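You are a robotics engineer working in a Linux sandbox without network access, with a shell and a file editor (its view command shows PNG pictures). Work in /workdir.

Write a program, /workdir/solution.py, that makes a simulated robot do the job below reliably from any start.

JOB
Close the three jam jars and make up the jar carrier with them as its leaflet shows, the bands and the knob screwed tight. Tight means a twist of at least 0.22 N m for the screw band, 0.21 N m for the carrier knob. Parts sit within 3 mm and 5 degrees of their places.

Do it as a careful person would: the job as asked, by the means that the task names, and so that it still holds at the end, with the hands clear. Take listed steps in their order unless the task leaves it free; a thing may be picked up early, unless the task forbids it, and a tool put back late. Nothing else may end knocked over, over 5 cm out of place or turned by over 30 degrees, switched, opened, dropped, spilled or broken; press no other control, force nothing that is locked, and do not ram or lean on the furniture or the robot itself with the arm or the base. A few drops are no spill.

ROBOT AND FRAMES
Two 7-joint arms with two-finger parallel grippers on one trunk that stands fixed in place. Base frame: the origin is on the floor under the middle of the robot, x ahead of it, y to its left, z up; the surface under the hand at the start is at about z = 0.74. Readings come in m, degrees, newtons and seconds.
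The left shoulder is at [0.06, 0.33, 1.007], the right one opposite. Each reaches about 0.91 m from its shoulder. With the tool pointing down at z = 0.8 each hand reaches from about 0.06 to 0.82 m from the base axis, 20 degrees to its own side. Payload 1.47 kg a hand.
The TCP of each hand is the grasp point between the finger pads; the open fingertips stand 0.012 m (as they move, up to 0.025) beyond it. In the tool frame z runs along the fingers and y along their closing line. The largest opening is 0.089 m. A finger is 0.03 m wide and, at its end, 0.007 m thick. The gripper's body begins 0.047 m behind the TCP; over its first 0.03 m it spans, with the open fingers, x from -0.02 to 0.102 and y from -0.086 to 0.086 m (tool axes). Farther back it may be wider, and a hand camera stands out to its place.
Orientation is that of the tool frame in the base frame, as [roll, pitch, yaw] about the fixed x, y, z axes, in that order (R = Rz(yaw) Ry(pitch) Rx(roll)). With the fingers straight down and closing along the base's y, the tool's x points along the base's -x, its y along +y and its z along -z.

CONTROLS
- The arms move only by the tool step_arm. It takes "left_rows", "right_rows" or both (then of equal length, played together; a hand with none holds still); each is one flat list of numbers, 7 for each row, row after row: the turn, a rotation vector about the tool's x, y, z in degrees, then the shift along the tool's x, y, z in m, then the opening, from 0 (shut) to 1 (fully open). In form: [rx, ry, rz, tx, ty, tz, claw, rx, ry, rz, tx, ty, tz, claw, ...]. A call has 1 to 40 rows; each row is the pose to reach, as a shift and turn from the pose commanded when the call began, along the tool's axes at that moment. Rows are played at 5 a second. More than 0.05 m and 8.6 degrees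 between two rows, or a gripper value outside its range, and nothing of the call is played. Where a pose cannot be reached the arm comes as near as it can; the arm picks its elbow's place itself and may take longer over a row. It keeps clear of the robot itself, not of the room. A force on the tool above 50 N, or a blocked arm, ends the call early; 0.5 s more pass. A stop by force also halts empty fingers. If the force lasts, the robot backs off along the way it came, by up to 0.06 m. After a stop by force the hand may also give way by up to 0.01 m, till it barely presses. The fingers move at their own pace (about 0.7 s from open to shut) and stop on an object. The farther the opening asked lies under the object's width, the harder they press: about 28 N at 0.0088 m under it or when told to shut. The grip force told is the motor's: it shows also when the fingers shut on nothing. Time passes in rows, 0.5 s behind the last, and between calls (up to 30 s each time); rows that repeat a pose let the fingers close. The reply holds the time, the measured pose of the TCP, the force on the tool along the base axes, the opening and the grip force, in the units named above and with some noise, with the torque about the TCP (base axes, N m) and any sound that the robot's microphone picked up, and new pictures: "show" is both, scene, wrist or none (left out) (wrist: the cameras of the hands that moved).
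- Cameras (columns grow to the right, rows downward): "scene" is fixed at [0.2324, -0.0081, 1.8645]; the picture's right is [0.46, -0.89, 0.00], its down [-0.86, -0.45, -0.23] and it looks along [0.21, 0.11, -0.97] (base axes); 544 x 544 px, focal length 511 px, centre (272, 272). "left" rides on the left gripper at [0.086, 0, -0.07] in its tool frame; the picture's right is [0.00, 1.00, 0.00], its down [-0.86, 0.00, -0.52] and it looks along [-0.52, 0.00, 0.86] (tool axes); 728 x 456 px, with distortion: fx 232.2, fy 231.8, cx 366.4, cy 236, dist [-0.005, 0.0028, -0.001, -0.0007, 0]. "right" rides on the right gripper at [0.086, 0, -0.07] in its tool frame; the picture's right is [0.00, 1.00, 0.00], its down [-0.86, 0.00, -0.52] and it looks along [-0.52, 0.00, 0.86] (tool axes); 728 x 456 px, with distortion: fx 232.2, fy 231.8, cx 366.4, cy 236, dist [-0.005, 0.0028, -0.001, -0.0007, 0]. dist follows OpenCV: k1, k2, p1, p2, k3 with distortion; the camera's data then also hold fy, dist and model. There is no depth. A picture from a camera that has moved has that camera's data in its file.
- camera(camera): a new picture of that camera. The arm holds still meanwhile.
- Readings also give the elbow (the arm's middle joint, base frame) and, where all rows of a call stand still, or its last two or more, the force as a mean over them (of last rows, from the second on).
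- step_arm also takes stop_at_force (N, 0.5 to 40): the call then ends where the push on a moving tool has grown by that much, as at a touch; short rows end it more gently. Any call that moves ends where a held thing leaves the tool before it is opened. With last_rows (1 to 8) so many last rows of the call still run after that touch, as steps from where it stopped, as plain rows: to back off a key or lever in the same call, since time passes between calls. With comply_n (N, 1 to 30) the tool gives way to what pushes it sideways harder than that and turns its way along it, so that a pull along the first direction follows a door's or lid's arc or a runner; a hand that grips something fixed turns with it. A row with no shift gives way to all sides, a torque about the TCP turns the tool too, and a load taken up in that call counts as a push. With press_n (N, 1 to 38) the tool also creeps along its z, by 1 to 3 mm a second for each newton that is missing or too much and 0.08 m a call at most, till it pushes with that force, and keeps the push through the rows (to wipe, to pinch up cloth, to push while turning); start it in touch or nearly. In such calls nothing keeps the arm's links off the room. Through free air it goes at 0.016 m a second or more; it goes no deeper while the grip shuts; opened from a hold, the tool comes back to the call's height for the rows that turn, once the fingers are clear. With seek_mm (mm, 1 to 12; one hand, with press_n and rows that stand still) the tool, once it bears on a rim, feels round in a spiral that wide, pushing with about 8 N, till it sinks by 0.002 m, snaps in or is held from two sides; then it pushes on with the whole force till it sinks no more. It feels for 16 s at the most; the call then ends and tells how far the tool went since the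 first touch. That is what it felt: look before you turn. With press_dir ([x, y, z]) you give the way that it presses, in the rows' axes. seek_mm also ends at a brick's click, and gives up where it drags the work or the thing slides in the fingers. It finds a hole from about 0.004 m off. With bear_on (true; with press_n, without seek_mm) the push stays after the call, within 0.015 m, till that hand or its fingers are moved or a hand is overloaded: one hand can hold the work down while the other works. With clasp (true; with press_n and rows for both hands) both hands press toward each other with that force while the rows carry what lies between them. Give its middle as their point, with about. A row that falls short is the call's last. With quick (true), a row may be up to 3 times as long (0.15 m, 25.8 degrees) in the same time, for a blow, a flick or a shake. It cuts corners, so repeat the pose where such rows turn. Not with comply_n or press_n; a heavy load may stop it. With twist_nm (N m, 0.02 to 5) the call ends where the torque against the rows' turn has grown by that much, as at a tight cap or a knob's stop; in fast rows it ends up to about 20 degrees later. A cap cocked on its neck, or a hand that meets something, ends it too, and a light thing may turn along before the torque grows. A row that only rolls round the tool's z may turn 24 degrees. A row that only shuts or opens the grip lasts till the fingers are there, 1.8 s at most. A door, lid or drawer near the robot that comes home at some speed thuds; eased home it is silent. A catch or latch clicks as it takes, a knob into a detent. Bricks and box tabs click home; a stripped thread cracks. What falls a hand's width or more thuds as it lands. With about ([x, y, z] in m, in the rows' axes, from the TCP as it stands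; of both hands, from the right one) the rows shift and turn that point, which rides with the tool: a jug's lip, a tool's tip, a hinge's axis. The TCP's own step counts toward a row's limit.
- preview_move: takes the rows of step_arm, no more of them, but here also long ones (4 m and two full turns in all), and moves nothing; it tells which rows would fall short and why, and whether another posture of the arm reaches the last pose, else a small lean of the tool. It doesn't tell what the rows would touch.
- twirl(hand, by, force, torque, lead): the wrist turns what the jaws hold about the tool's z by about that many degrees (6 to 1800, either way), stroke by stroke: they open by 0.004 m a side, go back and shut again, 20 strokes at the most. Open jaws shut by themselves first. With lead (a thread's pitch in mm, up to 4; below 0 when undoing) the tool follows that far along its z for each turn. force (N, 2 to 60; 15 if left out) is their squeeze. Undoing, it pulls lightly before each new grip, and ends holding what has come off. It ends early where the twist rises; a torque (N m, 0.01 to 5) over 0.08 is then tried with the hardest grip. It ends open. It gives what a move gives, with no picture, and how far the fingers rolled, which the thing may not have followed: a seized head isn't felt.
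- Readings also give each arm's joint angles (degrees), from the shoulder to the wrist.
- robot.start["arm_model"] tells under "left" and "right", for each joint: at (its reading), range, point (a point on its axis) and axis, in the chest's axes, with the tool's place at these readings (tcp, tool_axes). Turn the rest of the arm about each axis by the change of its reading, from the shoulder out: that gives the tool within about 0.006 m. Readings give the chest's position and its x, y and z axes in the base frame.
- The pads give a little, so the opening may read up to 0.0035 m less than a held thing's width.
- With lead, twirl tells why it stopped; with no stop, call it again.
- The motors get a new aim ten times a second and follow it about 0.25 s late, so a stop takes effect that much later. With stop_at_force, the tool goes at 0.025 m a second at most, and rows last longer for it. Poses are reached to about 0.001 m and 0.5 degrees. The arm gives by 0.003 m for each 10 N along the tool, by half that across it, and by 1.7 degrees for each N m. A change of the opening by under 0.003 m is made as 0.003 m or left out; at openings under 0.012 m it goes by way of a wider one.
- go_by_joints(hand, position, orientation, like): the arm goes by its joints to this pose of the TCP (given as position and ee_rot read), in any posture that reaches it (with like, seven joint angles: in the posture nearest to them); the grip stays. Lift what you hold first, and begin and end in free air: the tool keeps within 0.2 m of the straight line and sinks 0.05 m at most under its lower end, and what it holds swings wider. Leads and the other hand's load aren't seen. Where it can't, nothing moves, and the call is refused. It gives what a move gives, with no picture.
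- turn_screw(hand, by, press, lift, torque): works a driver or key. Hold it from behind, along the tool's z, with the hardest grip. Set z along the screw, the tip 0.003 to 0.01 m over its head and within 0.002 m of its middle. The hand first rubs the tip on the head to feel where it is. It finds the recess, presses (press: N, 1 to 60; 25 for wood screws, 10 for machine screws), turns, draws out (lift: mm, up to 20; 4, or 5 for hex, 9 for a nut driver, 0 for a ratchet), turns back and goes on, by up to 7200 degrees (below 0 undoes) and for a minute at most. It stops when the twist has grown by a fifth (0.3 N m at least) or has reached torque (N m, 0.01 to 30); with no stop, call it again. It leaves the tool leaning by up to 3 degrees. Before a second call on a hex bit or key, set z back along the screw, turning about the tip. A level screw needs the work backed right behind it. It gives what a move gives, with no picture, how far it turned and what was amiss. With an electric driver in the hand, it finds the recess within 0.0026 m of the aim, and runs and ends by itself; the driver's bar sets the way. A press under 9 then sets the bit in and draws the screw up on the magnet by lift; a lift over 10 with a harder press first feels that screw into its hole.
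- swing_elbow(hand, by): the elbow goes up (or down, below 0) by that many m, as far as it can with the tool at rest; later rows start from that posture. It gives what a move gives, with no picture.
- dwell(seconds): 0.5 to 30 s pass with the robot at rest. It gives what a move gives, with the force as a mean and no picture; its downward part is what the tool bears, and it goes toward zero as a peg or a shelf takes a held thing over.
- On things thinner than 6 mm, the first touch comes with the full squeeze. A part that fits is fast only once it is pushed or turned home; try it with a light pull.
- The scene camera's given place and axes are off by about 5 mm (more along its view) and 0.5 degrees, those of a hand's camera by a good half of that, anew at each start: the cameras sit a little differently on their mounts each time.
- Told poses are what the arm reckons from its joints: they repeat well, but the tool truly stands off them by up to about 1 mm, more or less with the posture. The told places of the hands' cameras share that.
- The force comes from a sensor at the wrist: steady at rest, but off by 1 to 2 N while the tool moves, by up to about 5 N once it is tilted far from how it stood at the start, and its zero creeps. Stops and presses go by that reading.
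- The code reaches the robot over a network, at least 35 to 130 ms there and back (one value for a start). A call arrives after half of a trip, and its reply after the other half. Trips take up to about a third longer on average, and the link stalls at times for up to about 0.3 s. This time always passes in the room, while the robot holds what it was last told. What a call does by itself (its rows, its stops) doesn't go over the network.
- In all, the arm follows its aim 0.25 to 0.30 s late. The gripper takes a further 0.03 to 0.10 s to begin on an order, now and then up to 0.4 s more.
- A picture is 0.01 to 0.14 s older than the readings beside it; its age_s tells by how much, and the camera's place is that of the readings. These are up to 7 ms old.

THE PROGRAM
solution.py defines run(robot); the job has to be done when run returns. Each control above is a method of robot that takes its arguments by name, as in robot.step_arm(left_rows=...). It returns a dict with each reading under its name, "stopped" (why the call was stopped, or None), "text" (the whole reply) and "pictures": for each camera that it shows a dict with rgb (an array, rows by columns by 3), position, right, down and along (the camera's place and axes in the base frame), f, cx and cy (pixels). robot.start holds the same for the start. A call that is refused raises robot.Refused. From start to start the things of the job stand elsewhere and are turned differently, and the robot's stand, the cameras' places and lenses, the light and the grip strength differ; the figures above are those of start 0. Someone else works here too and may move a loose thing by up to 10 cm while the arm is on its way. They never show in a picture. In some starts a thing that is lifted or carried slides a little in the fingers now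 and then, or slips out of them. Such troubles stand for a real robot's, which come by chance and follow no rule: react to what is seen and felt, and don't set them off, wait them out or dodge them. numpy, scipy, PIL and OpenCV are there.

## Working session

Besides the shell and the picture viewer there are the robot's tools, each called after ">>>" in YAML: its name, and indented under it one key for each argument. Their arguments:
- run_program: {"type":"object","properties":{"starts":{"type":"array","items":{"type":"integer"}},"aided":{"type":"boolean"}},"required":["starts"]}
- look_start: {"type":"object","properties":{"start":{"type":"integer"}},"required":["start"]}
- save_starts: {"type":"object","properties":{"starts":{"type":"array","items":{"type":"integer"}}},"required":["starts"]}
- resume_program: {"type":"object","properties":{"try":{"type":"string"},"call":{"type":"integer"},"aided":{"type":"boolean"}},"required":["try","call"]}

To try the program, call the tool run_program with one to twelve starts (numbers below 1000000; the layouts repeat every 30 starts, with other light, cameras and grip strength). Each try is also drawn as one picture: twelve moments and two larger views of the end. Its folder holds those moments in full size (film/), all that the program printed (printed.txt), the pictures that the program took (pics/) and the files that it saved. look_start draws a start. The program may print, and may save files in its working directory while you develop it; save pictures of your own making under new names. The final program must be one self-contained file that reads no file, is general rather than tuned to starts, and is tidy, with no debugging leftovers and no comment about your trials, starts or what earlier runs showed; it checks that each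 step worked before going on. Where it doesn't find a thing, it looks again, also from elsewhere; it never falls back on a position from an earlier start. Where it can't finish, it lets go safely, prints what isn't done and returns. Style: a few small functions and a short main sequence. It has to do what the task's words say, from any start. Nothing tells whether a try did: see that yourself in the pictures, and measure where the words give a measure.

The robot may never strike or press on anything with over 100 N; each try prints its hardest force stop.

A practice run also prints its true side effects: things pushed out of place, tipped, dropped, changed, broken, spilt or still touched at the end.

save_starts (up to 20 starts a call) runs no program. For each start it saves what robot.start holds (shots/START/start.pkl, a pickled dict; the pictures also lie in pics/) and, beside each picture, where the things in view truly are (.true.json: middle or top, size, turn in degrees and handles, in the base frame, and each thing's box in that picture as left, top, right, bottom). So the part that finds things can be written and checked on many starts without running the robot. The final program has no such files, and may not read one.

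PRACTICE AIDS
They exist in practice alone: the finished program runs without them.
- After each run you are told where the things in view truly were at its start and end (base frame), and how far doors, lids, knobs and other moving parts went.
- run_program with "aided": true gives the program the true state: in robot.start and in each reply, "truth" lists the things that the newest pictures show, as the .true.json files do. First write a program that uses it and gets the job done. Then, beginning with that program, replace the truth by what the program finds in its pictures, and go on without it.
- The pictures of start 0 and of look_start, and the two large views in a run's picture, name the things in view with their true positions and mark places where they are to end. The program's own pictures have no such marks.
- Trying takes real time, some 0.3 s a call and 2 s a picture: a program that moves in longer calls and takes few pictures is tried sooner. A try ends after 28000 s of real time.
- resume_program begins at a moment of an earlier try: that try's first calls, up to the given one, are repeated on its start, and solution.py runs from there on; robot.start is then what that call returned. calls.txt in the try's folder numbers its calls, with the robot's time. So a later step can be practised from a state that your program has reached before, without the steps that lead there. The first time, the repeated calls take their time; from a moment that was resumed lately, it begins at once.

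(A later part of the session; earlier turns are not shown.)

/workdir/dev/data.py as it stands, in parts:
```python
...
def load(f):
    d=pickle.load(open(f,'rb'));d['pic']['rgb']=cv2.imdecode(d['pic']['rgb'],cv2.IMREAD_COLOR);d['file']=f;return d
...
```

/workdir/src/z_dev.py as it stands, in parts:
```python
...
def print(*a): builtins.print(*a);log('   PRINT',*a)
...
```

>>> run_program:
  starts: [90,91,92,93,94,97,98,99]
  aided: true

```text
start 90: the program ran to its end; ended at 1411 s after 635 calls; force stops 0; side effects: none; picture: runs/038_start90/film.png
truly, at the start (base frame, m): jar carrier middle [0.5, 0.09, 0.813], turned -90.0 degrees; glass-top jar middle [0.508, 0.4, 0.782], turned -78.0 degrees; sealing ring middle [0.486, -0.15, 0.756], turned -74.0 degrees; glass disc lid middle [0.65, 0.142, 0.746], turned 21.0 degrees; glass-top jar middle [0.523, 0.244, 0.782], turned 69.0 degrees; sealing ring middle [0.508, -0.229, 0.756], turned -74.0 degrees; glass disc lid middle [0.335, 0.083, 0.746], turned 23.0 degrees; glass-top jar middle [0.352, 0.518, 0.782], turned 145.0 degrees; sealing ring middle [0.53, -0.308, 0.756], turned -74.0 degrees; glass disc lid middle [0.679, -0.134, 0.746], turned 153.0 degrees; wooden sleeve middle [0.71, -0.265, 0.77], turned 14.0 degrees; screw band middle [0.63, 0.279, 0.753], turned -92.0 degrees; screw band middle [0.34, 0.17, 0.753], turned -157.0 degrees; screw band middle [0.405, 0.266, 0.753], turned -57.0 degrees; carrier knob middle [0.315, -0.12, 0.755], turned -16.0 degrees; ribbed drying board middle [0.508, -0.229, 0.747], turned -74.0 degrees
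truly, at the end (base frame, m): jar carrier middle [0.5, 0.09, 0.813], turned -90.0 degrees; glass-top jar middle [0.439, 0.09, 0.79], turned 152.0 degrees; glass disc lid middle [0.53, 0.037, 0.832], turned 148.0 degrees; glass-top jar middle [0.532, 0.143, 0.79], turned -168.0 degrees; glass disc lid middle [0.532, 0.144, 0.832], turned -115.0 degrees; glass-top jar middle [0.53, 0.037, 0.79], turned 124.0 degrees; glass disc lid middle [0.438, 0.09, 0.832], turned -108.0 degrees; wooden sleeve middle [0.5, 0.091, 0.845], turned 44.0 degrees; screw band middle [0.532, 0.143, 0.827], turned -21.0 degrees; screw band middle [0.439, 0.09, 0.827], turned 28.0 degrees; screw band middle [0.53, 0.037, 0.827], turned 159.0 degrees; carrier knob middle [0.5, 0.09, 0.89], turned -28.0 degrees
Looking again: the jar lies askew in the fingers
Looking again: the lid is no longer where it stood
The carrier is made up; the bands and the knob are tight.

start 91: the program ran to its end; ended at 1411 s after 605 calls; force stops 0; side effects: none; picture: runs/038_start91/film.png
truly, at the start (base frame, m): jar carrier middle [0.561, 0.086, 0.813], turned -92.0 degrees; glass-top jar middle [0.519, 0.537, 0.782], turned -5.0 degrees; sealing ring middle [0.551, -0.09, 0.756], turned -95.0 degrees; glass disc lid middle [0.424, -0.114, 0.746], turned -53.0 degrees; glass-top jar middle [0.762, 0.185, 0.782], turned -108.0 degrees; sealing ring middle [0.544, -0.171, 0.756], turned -95.0 degrees; glass disc lid middle [0.72, 0.051, 0.746], turned 2.0 degrees; glass-top jar middle [0.448, 0.262, 0.782], turned -162.0 degrees; sealing ring middle [0.537, -0.253, 0.756], turned -95.0 degrees; glass disc lid middle [0.724, -0.121, 0.746], turned -165.0 degrees; wooden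 sleeve middle [0.779, -0.228, 0.77], turned 22.0 degrees; screw band middle [0.537, 0.254, 0.753], turned -91.0 degrees; screw band middle [0.72, 0.3, 0.753], turned 18.0 degrees; screw band middle [0.705, 0.429, 0.753], turned 14.0 degrees; carrier knob middle [0.633, -0.13, 0.755], turned 102.0 degrees; ribbed drying board middle [0.544, -0.171, 0.747], turned -95.0 degrees
truly, at the end (base frame, m): jar carrier middle [0.561, 0.086, 0.813], turned -92.0 degrees; glass-top jar middle [0.5, 0.089, 0.79], turned -143.0 degrees; glass disc lid middle [0.596, 0.138, 0.832], turned 91.0 degrees; glass-top jar middle [0.595, 0.139, 0.79], turned -88.0 degrees; glass disc lid middle [0.5, 0.089, 0.832], turned -56.0 degrees; glass-top jar middle [0.591, 0.031, 0.79], turned -146.0 degrees; glass disc lid middle [0.59, 0.031, 0.832], turned -140.0 degrees; wooden sleeve middle [0.561, 0.086, 0.845], turned 14.0 degrees; screw band middle [0.591, 0.031, 0.827], turned 131.0 degrees; screw band middle [0.595, 0.139, 0.827], turned -83.0 degrees; screw band middle [0.5, 0.089, 0.827], turned 106.0 degrees; carrier knob middle [0.561, 0.086, 0.89], turned 112.0 degrees
Looking again: the jar is no longer where it stood
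The carrier is made up; the bands and the knob are tight.

start 92: the program ran to its end; ended at 1289 s after 583 calls; force stops 0; side effects: none; picture: runs/038_start92/film.png
truly, at the start (base frame, m): jar carrier middle [0.55, 0.04, 0.813], turned -90.0 degrees; glass-top jar middle [0.609, 0.247, 0.782], turned 59.0 degrees; sealing ring middle [0.578, -0.161, 0.756], turned -83.0 degrees; glass disc lid middle [0.388, -0.015, 0.746], turned 149.0 degrees; glass-top jar middle [0.399, 0.327, 0.782], turned -37.0 degrees; sealing ring middle [0.588, -0.242, 0.756], turned -83.0 degrees; glass disc lid middle [0.704, -0.07, 0.746], turned 43.0 degrees; glass-top jar middle [0.73, 0.187, 0.782], turned -160.0 degrees; sealing ring middle [0.599, -0.323, 0.756], turned -83.0 degrees; glass disc lid middle [0.7, -0.172, 0.746], turned 14.0 degrees; wooden sleeve middle [0.542, 0.178, 0.77], turned 166.0 degrees; screw band middle [0.433, 0.207, 0.753], turned -18.0 degrees; screw band middle [0.625, 0.437, 0.753], turned 63.0 degrees; screw band middle [0.735, 0.36, 0.753], turned 5.0 degrees; carrier knob middle [0.726, 0.062, 0.755], turned -114.0 degrees; ribbed drying board middle [0.588, -0.242, 0.747], turned -83.0 degrees
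truly, at the end (base frame, m): jar carrier middle [0.55, 0.04, 0.813], turned -90.0 degrees; glass-top jar middle [0.489, 0.04, 0.79], turned -53.0 degrees; glass disc lid middle [0.581, 0.094, 0.832], turned -179.0 degrees; glass-top jar middle [0.581, -0.015, 0.79], turned -35.0 degrees; glass disc lid middle [0.58, -0.014, 0.832], turned 65.0 degrees; glass-top jar middle [0.581, 0.093, 0.79], turned -26.0 degrees; glass disc lid middle [0.488, 0.04, 0.832], turned -158.0 degrees; wooden sleeve middle [0.55, 0.039, 0.845], turned 66.0 degrees; screw band middle [0.581, -0.015, 0.827], turned -151.0 degrees; screw band middle [0.489, 0.04, 0.827], turned -121.0 degrees; screw band middle [0.581, 0.093, 0.827], turned -98.0 degrees; carrier knob middle [0.55, 0.04, 0.89], turned -133.0 degrees
The carrier is made up; the bands and the knob are tight.

start 93: the program ran to its end; ended at 1378 s after 604 calls; force stops 0; side effects: none; picture: runs/038_start93/film.png
truly, at the start (base frame, m): jar carrier middle [0.644, 0.068, 0.813], turned 92.0 degrees; glass-top jar middle [0.397, 0.052, 0.782], turned -34.0 degrees; sealing ring middle [0.483, -0.132, 0.756], turned -84.0 degrees; glass disc lid middle [0.393, -0.259, 0.746], turned 162.0 degrees; glass-top jar middle [0.572, 0.364, 0.782], turned 90.0 degrees; sealing ring middle [0.492, -0.213, 0.756], turned -84.0 degrees; glass disc lid middle [0.374, -0.05, 0.746], turned -161.0 degrees; glass-top jar middle [0.533, 0.502, 0.782], turned 140.0 degrees; sealing ring middle [0.5, -0.295, 0.756], turned -84.0 degrees; glass disc lid middle [0.561, -0.408, 0.746], turned -41.0 degrees; wooden sleeve middle [0.709, -0.233, 0.77], turned 49.0 degrees; screw band middle [0.427, 0.17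, 0.753], turned 144.0 degrees; screw band middle [0.467, 0.279, 0.753], turned 160.0 degrees; screw band middle [0.569, 0.25, 0.753], turned 114.0 degrees; carrier knob middle [0.635, -0.299, 0.755], turned -2.0 degrees; ribbed drying board middle [0.492, -0.213, 0.747], turned -84.0 degrees
truly, at the end (base frame, m): jar carrier middle [0.644, 0.068, 0.813], turned 92.0 degrees; glass-top jar middle [0.707, 0.071, 0.79], turned 41.0 degrees; glass disc lid middle [0.611, 0.12, 0.832], turned 3.0 degrees; glass-top jar middle [0.611, 0.119, 0.79], turned -87.0 degrees; glass disc lid middle [0.707, 0.071, 0.832], turned -96.0 degrees; glass-top jar middle [0.615, 0.013, 0.79], turned 60.0 degrees; glass disc lid middle [0.615, 0.014, 0.832], turned -57.0 degrees; wooden sleeve middle [0.644, 0.068, 0.845], turned 100.0 degrees; screw band middle [0.707, 0.071, 0.827], turned -7.0 degrees; screw band middle [0.615, 0.013, 0.827], turned -36.0 degrees; screw band middle [0.611, 0.119, 0.827], turned 81.0 degrees; carrier knob middle [0.644, 0.068, 0.89], turned 10.0 degrees
The carrier is made up; the bands and the knob are tight.

start 94: the program ran to its end; ended at 1412 s after 616 calls; force stops 0; side effects: none; picture: runs/038_start94/film.png
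truly, at the start (base frame, m): jar carrier middle [0.707, -0.032, 0.813], turned -81.0 degrees; glass-top jar middle [0.543, 0.067, 0.782], turned 96.0 degrees; sealing ring middle [0.564, -0.211, 0.756], turned -85.0 degrees; glass disc lid middle [0.46, -0.277, 0.746], turned 91.0 degrees; glass-top jar middle [0.449, 0.211, 0.782], turned -50.0 degrees; sealing ring middle [0.571, -0.293, 0.756], turned -85.0 degrees; glass disc lid middle [0.866, -0.315, 0.746], turned -104.0 degrees; glass-top jar middle [0.454, 0.43, 0.782], turned 73.0 degrees; sealing ring middle [0.579, -0.374, 0.756], turned -85.0 degrees; glass disc lid middle [0.434, -0.049, 0.746], turned -10.0 degrees; wooden sleeve middle [0.658, -0.422, 0.77], turned -30.0 degrees; screw band middle [0.451, 0.111, 0.753], turned 136.0 degrees; screw band middle [0.656, 0.239, 0.753], turned 38.0 degrees; screw band middle [0.627, 0.456, 0.753], turned 43.0 degrees; carrier knob middle [0.51, -0.054, 0.755], turned 124.0 degrees; ribbed drying board middle [0.571, -0.293, 0.747], turned -85.0 degrees
truly, at the end (base frame, m): jar carrier middle [0.665, -0.016, 0.813], turned -77.0 degrees; glass-top jar middle [0.708, -0.061, 0.79], turned 59.0 degrees; glass disc lid middle [0.709, -0.061, 0.832], turned 121.0 degrees; glass-top jar middle [0.684, 0.043, 0.79], turned 104.0 degrees; glass disc lid middle [0.605, -0.029, 0.832], turned -50.0 degrees; glass-top jar middle [0.605, -0.029, 0.79], turned -93.0 degrees; glass disc lid middle [0.685, 0.043, 0.832], turned 128.0 degrees; wooden sleeve middle [0.665, -0.016, 0.845], turned 11.0 degrees; screw band middle [0.708, -0.061, 0.827], turned -54.0 degrees; screw band middle [0.684, 0.043, 0.827], turned -39.0 degrees; screw band middle [0.605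, -0.029, 0.827], turned 102.0 degrees; carrier knob middle [0.665, -0.016, 0.89], turned -35.0 degrees
The carrier is made up; the bands and the knob are tight.

start 97: the program ran to its end; ended at 1323 s after 594 calls; force stops 0; side effects: none; picture: runs/038_start97/film.png
truly, at the start (base frame, m): jar carrier middle [0.617, -0.057, 0.813], turned -89.0 degrees; glass-top jar middle [0.609, 0.186, 0.782], turned -170.0 degrees; sealing ring middle [0.428, -0.161, 0.756], turned -90.0 degrees; glass disc lid middle [0.734, -0.39, 0.746], turned 129.0 degrees; glass-top jar middle [0.788, 0.048, 0.782], turned -41.0 degrees; sealing ring middle [0.428, -0.243, 0.756], turned -90.0 degrees; glass disc lid middle [0.553, -0.414, 0.746], turned 126.0 degrees; glass-top jar middle [0.518, 0.124, 0.782], turned -20.0 degrees; sealing ring middle [0.428, -0.325, 0.756], turned -90.0 degrees; glass disc lid middle [0.738, -0.209, 0.746], turned -98.0 degrees; wooden sleeve middle [0.593, 0.1, 0.77], turned 144.0 degrees; screw band middle [0.435, -0.023, 0.753], turned -37.0 degrees; screw band middle [0.557, 0.353, 0.753], turned 118.0 degrees; screw band middle [0.747, 0.243, 0.753], turned -17.0 degrees; carrier knob middle [0.539, -0.248, 0.755], turned 86.0 degrees; ribbed drying board middle [0.428, -0.243, 0.747], turned -90.0 degrees
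truly, at the end (base frame, m): jar carrier middle [0.558, -0.07, 0.813], turned -74.0 degrees; glass-top jar middle [0.603, -0.113, 0.79], turned -140.0 degrees; glass disc lid middle [0.499, -0.087, 0.832], turned -72.0 degrees; glass-top jar middle [0.574, -0.01, 0.79], turned 3.0 degrees; glass disc lid middle [0.575, -0.01, 0.832], turned -111.0 degrees; glass-top jar middle [0.499, -0.087, 0.79], turned -167.0 degrees; glass disc lid middle [0.603, -0.113, 0.832], turned -49.0 degrees; wooden sleeve middle [0.558, -0.07, 0.845], turned 123.0 degrees; screw band middle [0.574, -0.01, 0.827], turned 81.0 degrees; screw band middle [0.603, -0.113, 0.827], turned -49.0 degrees; screw band middle [0.499, -0.087, 0.827], turned 51.0 degrees; carrier knob middle [0.558, -0.07, 0.89], turned 97.0 degrees
The carrier is made up; the bands and the knob are tight.

start 98: the program ran to its end; ended at 1352 s after 605 calls; force stops 0; side effects: none; picture: runs/038_start98/film.png
truly, at the start (base frame, m): jar carrier middle [0.51, 0.083, 0.813], turned 177.0 degrees; glass-top jar middle [0.696, 0.013, 0.782], turned 164.0 degrees; sealing ring middle [0.506, -0.136, 0.756], turned -98.0 degrees; glass disc lid middle [0.63, -0.088, 0.746], turned -69.0 degrees; glass-top jar middle [0.509, 0.331, 0.782], turned -16.0 degrees; sealing ring middle [0.495, -0.217, 0.756], turned -98.0 degrees; glass disc lid middle [0.735, -0.116, 0.746], turned 154.0 degrees; glass-top jar middle [0.482, 0.549, 0.782], turned -65.0 degrees; sealing ring middle [0.484, -0.298, 0.756], turned -98.0 degrees; glass disc lid middle [0.807, -0.226, 0.746], turned -77.0 degrees; wooden sleeve middle [0.591, -0.246, 0.77], turned -129.0 degrees; screw band middle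 [0.726, 0.266, 0.753], turned 61.0 degrees; screw band middle [0.396, 0.393, 0.753], turned -143.0 degrees; screw band middle [0.641, 0.422, 0.753], turned -60.0 degrees; carrier knob middle [0.64, 0.25, 0.755], turned 140.0 degrees; ribbed drying board middle [0.495, -0.217, 0.747], turned -98.0 degrees
truly, at the end (base frame, m): jar carrier middle [0.51, 0.083, 0.813], turned 177.0 degrees; glass-top jar middle [0.514, 0.144, 0.79], turned -13.0 degrees; glass disc lid middle [0.514, 0.145, 0.832], turned 22.0 degrees; glass-top jar middle [0.454, 0.056, 0.79], turned -97.0 degrees; glass disc lid middle [0.455, 0.056, 0.832], turned -36.0 degrees; glass-top jar middle [0.562, 0.048, 0.79], turned -60.0 degrees; glass disc lid middle [0.563, 0.047, 0.832], turned -20.0 degrees; wooden sleeve middle [0.51, 0.083, 0.845], turned -99.0 degrees; screw band middle [0.514, 0.144, 0.827], turned 20.0 degrees; screw band middle [0.454, 0.056, 0.827], turned -27.0 degrees; screw band middle [0.562, 0.048, 0.827], turned 137.0 degrees; carrier knob middle [0.51, 0.083, 0.89], turned 100.0 degrees
Looking again: the jar is no longer where it stood
The carrier is made up; the bands and the knob are tight.

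start 99: the program ran to its end; ended at 1336 s after 573 calls; force stops 0; side effects: none; picture: runs/038_start99/film.png
truly, at the start (base frame, m): jar carrier middle [0.554, 0.145, 0.813], turned -83.0 degrees; glass-top jar middle [0.537, 0.314, 0.782], turned -97.0 degrees; sealing ring middle [0.512, -0.048, 0.756], turned -89.0 degrees; glass disc lid middle [0.682, -0.025, 0.746], turned -111.0 degrees; glass-top jar middle [0.521, 0.43, 0.782], turned 85.0 degrees; sealing ring middle [0.513, -0.13, 0.756], turned -89.0 degrees; glass disc lid middle [0.516, -0.375, 0.746], turned 10.0 degrees; glass-top jar middle [0.517, 0.521, 0.782], turned 83.0 degrees; sealing ring middle [0.514, -0.212, 0.756], turned -89.0 degrees; glass disc lid middle [0.647, -0.108, 0.746], turned -84.0 degrees; wooden sleeve middle [0.74, 0.101, 0.77], turned -48.0 degrees; screw band middle [0.723, 0.224, 0.753], turned -79.0 degrees; screw band middle [0.386, 0.219, 0.753], turned -149.0 degrees; screw band middle [0.616, 0.433, 0.753], turned -85.0 degrees; carrier knob middle [0.415, -0.093, 0.755], turned 146.0 degrees; ribbed drying board middle [0.513, -0.13, 0.747], turned -89.0 degrees
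truly, at the end (base frame, m): jar carrier middle [0.554, 0.145, 0.813], turned -83.0 degrees; glass-top jar middle [0.593, 0.095, 0.79], turned -54.0 degrees; glass disc lid middle [0.58, 0.202, 0.832], turned 13.0 degrees; glass-top jar middle [0.579, 0.202, 0.79], turned -155.0 degrees; glass disc lid middle [0.494, 0.137, 0.832], turned -135.0 degrees; glass-top jar middle [0.494, 0.137, 0.79], turned -80.0 degrees; glass disc lid middle [0.594, 0.096, 0.832], turned -52.0 degrees; wooden sleeve middle [0.554, 0.145, 0.845], turned -28.0 degrees; screw band middle [0.579, 0.202, 0.827], turned 175.0 degrees; screw band middle [0.593, 0.095, 0.827], turned 68.0 degrees; screw band middle [0.494, 0.137, 0.827], turned 6.0 degrees; carrier knob middle [0.554, 0.145, 0.89], turned 168.0 degrees
The carrier is made up; the bands and the knob are tight.
```

```bash
cd /workdir && python dev/rep.py '038*' | cut -c1-170 | head -90
```

```text
== 038_start90 892
   104.7  HOLD jar review_hold<bring 0.002 [ 0.3 -0.1 -2.1 2.5] share 0.35 TRUE (([-4.6, -0.1, 20.6]), 0)
   104.7  HOLD jar review_hold<bring 0.012 [10.7 -0.3 10.7 2.7] share 0.50 TRUE (([-4.6, -0.1, 20.6]), 0)
   104.7  PRINT Looking again: the jar lies askew in the fingers
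   158.4  LOC jar <lambda><look_at_seat<fit None share 0.21 moved None ERR None 0
   188.1  HOLD jar review_hold<bring 0.002 [0.2 0. 3.8 3.2] share 0.62 TRUE (([-0.6, 0.1, 4.8]), 0)
   188.1  HOLD jar review_hold<bring 0.012 [-0.2 0.1 4.8 0.2] share 0.83 TRUE (([-0.6, 0.1, 4.8]), 0)
   324.7  HOLD ring review_hold<put_on 0.002 [-0.7 -0.3 0.8 -0.5] share 0.78 TRUE (([-1.6, -0.6, 2.2]), 0)
   324.7  HOLD ring review_hold<put_on 0.012 [-0.6 -0.3 0.7 -0.6] share 0.78 TRUE (([-1.6, -0.6, 2.2]), 0)
   424.3  LOC lid take<fit<insist None share 0.04 moved None ERR None 0
   424.3  PRINT Looking again: the lid is no longer where it stood
   501.4  LOC lid <lambda><check_seated<fit [0.4403 0.0928 0.826 ] share 0.48 moved [1.4 1.5] ERR [1.3 1.8 0. ] 0
   1405.2  HEIGHT knob [0.5 0.0904 0.8747] share 0.75 [0.5 0.09 0.875]
   1405.2  PRINT The carrier is made up; the bands and the knob are tight.
   twists [0.47, 0.45, 0.46, 0.41] loc err p50/p95 [0.5 1.1]
== 038_start91 854
   177.0  LOC jar take<fit<insist None share 0.05 moved None ERR None 0
   177.0  PRINT Looking again: the jar is no longer where it stood
   276.7  HOLD ring review_hold<bring 0.002 [-0. 0.1 0.4 -0.4] share 0.89 TRUE (([-0.4, 0.8, 0.2]), 3)
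   276.7  HOLD ring review_hold<bring 0.012 [ 0. 0.2 0.3 -0.4] share 0.89 TRUE (([-0.4, 0.8, 0.2]), 3)
   285.9  HOLD ring review_hold<put_on 0.002 [ 0.1 -0.4 0.3 -3.6] share 0.82 TRUE (([-0.2, -0.2, 0.9]), 7)
   285.9  HOLD ring review_hold<put_on 0.012 [ 0.1 -0.4 0.3 -3.6] share 0.82 TRUE (([-0.2, -0.2, 0.9]), 7)
   344.4  LOC ring <lambda><check_seated<fit [0.4967 0.0923 0.822 ] share 0.55 moved [-1.6 2.9] ERR [-2.3 2.3 1. ] 12
   366.8  HOLD ring grasp<take 0.002 [ 0.3 0.5 -2.3 -1. ] share 0.74 TRUE (([-0.4, 0.5, 0. ]), 0)
   550.0  HOLD band review_hold<bring 0.002 [-0. -0.4 -5.4 0.1] share 0.88 TRUE (([-0.2, -0.5, -5. ]), 0)
   550.0  HOLD band review_hold<bring 0.012 [-0. -0.4 -5.4 0.1] share 0.89 TRUE (([-0.2, -0.5, -5. ]), 0)
   1176.7  SHORT sleeve 69.6
   1198.7  SEEK [ -1. -0.5 -69.5]
   1407.1  HEIGHT knob [0.5604 0.0867 0.8774] share 0.67 [0.561 0.086 0.875]
   1407.1  PRINT The carrier is made up; the bands and the knob are tight.
   twists [0.41, 0.41, 0.42, 0.42] loc err p50/p95 [0.6 1.4]
== 038_start92 826
   354.8  HOLD lid review_hold<put_on 0.002 [-0.8 0. 2.8 0.2] share 0.79 TRUE (([-0.6, -0.4, 2. ]), 0)
   354.8  HOLD lid review_hold<put_on 0.012 [-0.8 0. 2.8 0.2] share 0.79 TRUE (([-0.6, -0.4, 2. ]), 0)
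   676.8  HOLD band review_hold<bring 0.002 [-0.2 0.6 -2.1 0.3] share 0.67 TRUE (([-0. , -0.2, -2.6]), 0)
   676.8  HOLD band review_hold<bring 0.012 [-0.2 0.6 -2. 0.3] share 0.69 TRUE (([-0. , -0.2, -2.6]), 0)
   1014.6  HOLD closed jar review_hold<turn_band 0.002 [ 1.6 -0. -0. -0.1] share 0.71 TRUE (([ 0.5, -0.7, -0.1]), 0)
   1285.4  HEIGHT knob [0.5487 0.0402 0.8768] share 0.66 [0.55 0.04 0.875]
   1285.4  PRINT The carrier is made up; the bands and the knob are tight.
   twists [0.55, 0.44, 0.49, 0.43] loc err p50/p95 [0.6 1.2]
== 038_start93 853
   925.0  SHORT band 3.4
   942.6  SEEK [-4.5 -3.8 -4.7]
   1072.4  HOLD closed jar review_hold<turn_band 0.002 [ 1.6 -0.2 -1.4 -0.3] share 0.80 TRUE (([ 0.6, 0.2, -0. ]), 0)
   1373.3  HEIGHT knob [0.6441 0.0679 0.8761] share 0.69 [0.644 0.068 0.875]
   1373.3  PRINT The carrier is made up; the bands and the knob are tight.
   twists [0.48, 0.5, 0.49, 0.43] loc err p50/p95 [0.6 1.5]
== 038_start94 874
   73.6  LOC carrier spot<find_carrier<calibrate [ 0.7084 -0.034 0.74 ] share 0.82 moved [-1.7 0.8] ERR [ 1.4 -2. 0. ] 0
   92.0  LOC carrier spot<find_carrier<draw_carrier_near [ 0.6738 -0.0199 0.74 ] share 0.82 moved [2.3 0. ] ERR [ 0.8 -1.9 0. ] 0
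   119.6  HOLD jar review_hold<bring 0.002 [1.4 0.3 3.9 5. ] share 0.55 TRUE (([-0.3, -0. , 6.2]), 0)
   119.6  HOLD jar review_hold<bring 0.012 [ 0.1 0.3 5.9 -0. ] share 0.78 TRUE (([-0.3, -0. , 6.2]), 0)
   307.9  HOLD ring review_hold<bring 0.002 [ 0.4 -0. 0.1 -3.4] share 0.70 TRUE (([ 0.4, 0.6, -0.1]), 4)
   307.9  HOLD ring review_hold<bring 0.012 [ 0.4 -0. 0.1 -3.5] share 0.71 TRUE (([ 0.4, 0.6, -0.1]), 4)
   517.0  HOLD lid grasp<take 0.002 [1.5 0.1 0.5 6.9] share 0.90 TRUE (([ 0.3, -0.8, 0.2]), 0)
   525.7  HOLD lid review_hold<bring 0.002 [-2.2 0. 2.6 -1.5] share 0.61 TRUE (([-1.3, 0. , 2.1]), 2)
   525.7  HOLD lid review_hold<bring 0.012 [-3.8 0.3 5.1 7.1] share 0.71 TRUE (([-1.3, 0. , 2.1]), 2)
   534.2  HOLD lid review_hold<put_on 0.002 [ 4.3 -0.7 -1.3 9.5] share 0.87 TRUE (([ 3.6, -0.7, -2.7]), 6)
   534.2  HOLD lid review_hold<put_on 0.012 [ 4.3 -0.7 -1.3 9.5] share 0.87 TRUE (([ 3.6, -0.7, -2.7]), 6)
   534.2  LOC mouth see_seat<put_on<fit None share 0.39 moved None ERR None 0
   540.3  SHORT lid 4.7
   554.1  SEEK [-0.1 -4.5 -7.6]
   796.4  SHORT band 4.5
   813.8  SEEK [-0.1 -0.2 -4.8]
   823.0  LOC band <lambda><check_seated<reach_thread [ 0.6047 -0.0281 0.82 ] share 0.84 moved [0.5 1.9] ERR [0.7 1.9 0. ] 0
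   1245.5  LOC carrier see_carrier<put_on<fit [ 0.6659 -0.0178 0.74 ] share 0.61 moved [ 0.4 -0.5] ERR [ 0.9 -1.8 0. ] 0
   1406.3  HEIGHT knob [ 0.6652 -0.0176 0.8766] share 0.61 [ 0.665 -0.016 0.875]
   1406.3  PRINT The carrier is made up; the bands and the knob are tight.
   twists [0.77, 0.46, 0.53, 0.43] loc err p50/p95 [1.3 2. ]
== 038_start97 838
   364.1  LOC lid <lambda><check_seated<fit [ 0.5748 -0.0112 0.826 ] share 0.53 moved [ 0.5 -0.8] ERR [ 1.8 -1.2 0. ] 0
   397.2  LOC mouth see_seat<put_on<fit None share 0.70 moved None ERR None 0
   865.5  SHORT closed jar 16.6
   872.2  SEEK [ 1.9 -2.1 -17.4]
   918.2  LOC band <lambda><check_seated<fit [ 0.5748 -0.0111 0.82 ] share 0.65 moved [-0. -0.3] ERR [ 1.8 -1.1 0. ] 0
   1319.2  HEIGHT knob [ 0.5588 -0.0699 0.8756] share 0.66 [ 0.558 -0.07 0.875]
   1319.2  PRINT The carrier is made up; the bands and the knob are tight.
   twists [0.46, 0.44, 0.42, 0.44] loc err p50/p95 [1.  1.8]
== 038_start98 852
   90.0  LOC jar take<fit<insist None share 0.03 moved None ERR None 0
   90.0  PRINT Looking again: the jar is no longer where it stood
   925.3  HOLD band review_hold<bring 0.002 [-0.2 0.1 -3.7 0.3] share 0.93 TRUE (([-0.1, 0.5, -3.8]), 0)
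   925.3  HOLD band review_hold<bring 0.012 [-0.2 0.1 -3.7 0.3] share 0.93 TRUE (([-0.1, 0.5, -3.8]), 0)
   938.8  SHORT band 3.2
   1185.9  SHORT knob 2.9
   1347.9  HEIGHT knob [0.5095 0.0832 0.8753] share 0.61 [0.51 0.083 0.875]
   1347.9  PRINT The carrier is made up; the bands and the knob are tight.
   twists [0.41, 0.53, 0.52, 0.41] loc err p50/p95 [0.7 1.2]
== 038_start99 818
   707.2  SHORT band 3.8
```

```bash
cd /workdir && cat > dev/rings.py <<'E'
import sys,glob,pickle,numpy as np
for r in sorted(sum((glob.glob('/workdir/runs/'+a) for a in sys.argv[1:]),[])):
    out={}
    for f in sorted(glob.glob(r+'/d[0-9]*.pkl')):
        d=pickle.load(open(f,'rb'));T=d['truth']
        J=[t for t in T if t['kind']=='jar'];C=[t for t in T if t['kind']=='carrier']
        for t in T:
            if t['kind']=='ring' and abs(t['centre'][2]-0.826)<0.008 and J and C:
                j=min(J,key=lambda j:np.linalg.norm(j['foot'][:2]-t['foot'][:2]))
                v=j['foot']-C[0]['foot'];k=int(round((np.degrees(np.arctan2(v[1],v[0]))-C[0]['yaw']-30)/120))%3
                lid=any(l['kind']=='lid' and np.linalg.norm(l['centre']-t['centre'])<0.012 for l in T)
                e=(round(1000*np.linalg.norm((t['centre']-j['centre'])[:2]),1),round(t['centre'][2],3),t['tilt'],'L' if lid else '')
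                if not out.setdefault(k,[]) or out[k][-1]!=e: out[k].append(e)
    print(r[14:],*[f'{v[0]}->{v[-1]}'.replace('np.float64','') for v in out.values()])
E
python dev/rings.py '038*' '030*' | tr -d '() '
```

```text
030_start661.4,0.824,0,''->1.0,0.824,0,'L'0.0,0.824,0,''->1.0,0.824,0,'L'1.0,0.824,0,''->1.0,0.824,0,'L'
030_start700.0,0.824,0,''->0.0,0.824,0,'L'1.4,0.824,0,''->1.0,0.824,0,'L'1.0,0.824,0,''->1.0,0.824,0,'L'
030_start720.0,0.824,0,''->0.0,0.824,0,'L'0.0,0.824,0,''->1.0,0.824,0,'L'1.4,0.824,180,''->0.0,0.824,180,'L'
030_start741.0,0.824,0,''->0.0,0.824,0,'L'1.0,0.824,0,''->0.0,0.824,0,'L'1.0,0.824,0,''->0.0,0.824,0,'L'
030_start761.0,0.824,0,''->1.0,0.824,0,'L'1.0,0.824,0,''->0.0,0.824,0,'L'0.0,0.824,0,''->0.0,0.824,0,'L'
030_start771.4,0.824,0,''->1.0,0.824,0,'L'1.0,0.824,0,''->0.0,0.824,0,'L'1.0,0.824,0,''->1.4,0.824,0,'L'
030_start780.0,0.824,0,''->1.0,0.824,0,'L'0.0,0.824,0,''->1.0,0.824,0,'L'1.0,0.824,0,''->1.0,0.824,0,'L'
030_start791.0,0.824,0,''->0.0,0.824,0,'L'1.0,0.824,0,''->0.0,0.824,0,'L'1.0,0.824,0,''->1.0,0.824,0,'L'
038_start901.0,0.824,0,''->1.0,0.824,0,'L'0.0,0.824,0,''->0.0,0.824,0,'L'1.0,0.824,0,''->0.0,0.824,0,'L'
038_start911.0,0.824,0,''->0.0,0.824,0,'L'2.2,0.829,12,''->0.0,0.824,0,'L'0.0,0.824,0,''->0.0,0.824,0,'L'
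038_start921.4,0.824,0,''->1.0,0.824,0,'L'1.0,0.824,0,''->0.0,0.824,0,'L'0.0,0.824,0,''->0.0,0.824,0,'L'
038_start931.0,0.824,0,''->1.0,0.824,0,'L'1.4,0.824,0,''->0.0,0.824,0,'L'1.0,0.824,0,''->1.4,0.824,0,'L'
038_start941.0,0.824,0,''->1.0,0.824,0,'L'1.0,0.824,0,''->1.4,0.824,0,'L'0.0,0.824,0,''->1.0,0.824,0,'L'
038_start971.4,0.824,0,''->1.0,0.824,0,'L'0.0,0.824,0,''->0.0,0.824,0,'L'1.0,0.824,0,''->1.4,0.824,0,'L'
038_start981.0,0.824,0,''->1.0,0.824,0,'L'0.0,0.824,0,''->1.0,0.824,0,'L'0.0,0.824,0,''->1.4,0.824,0,'L'
038_start991.4,0.824,0,''->0.0,0.824,0,'L'0.0,0.824,0,''->0.0,0.824,0,'L'1.4,0.824,0,''->1.0,0.824,0,'L'
```

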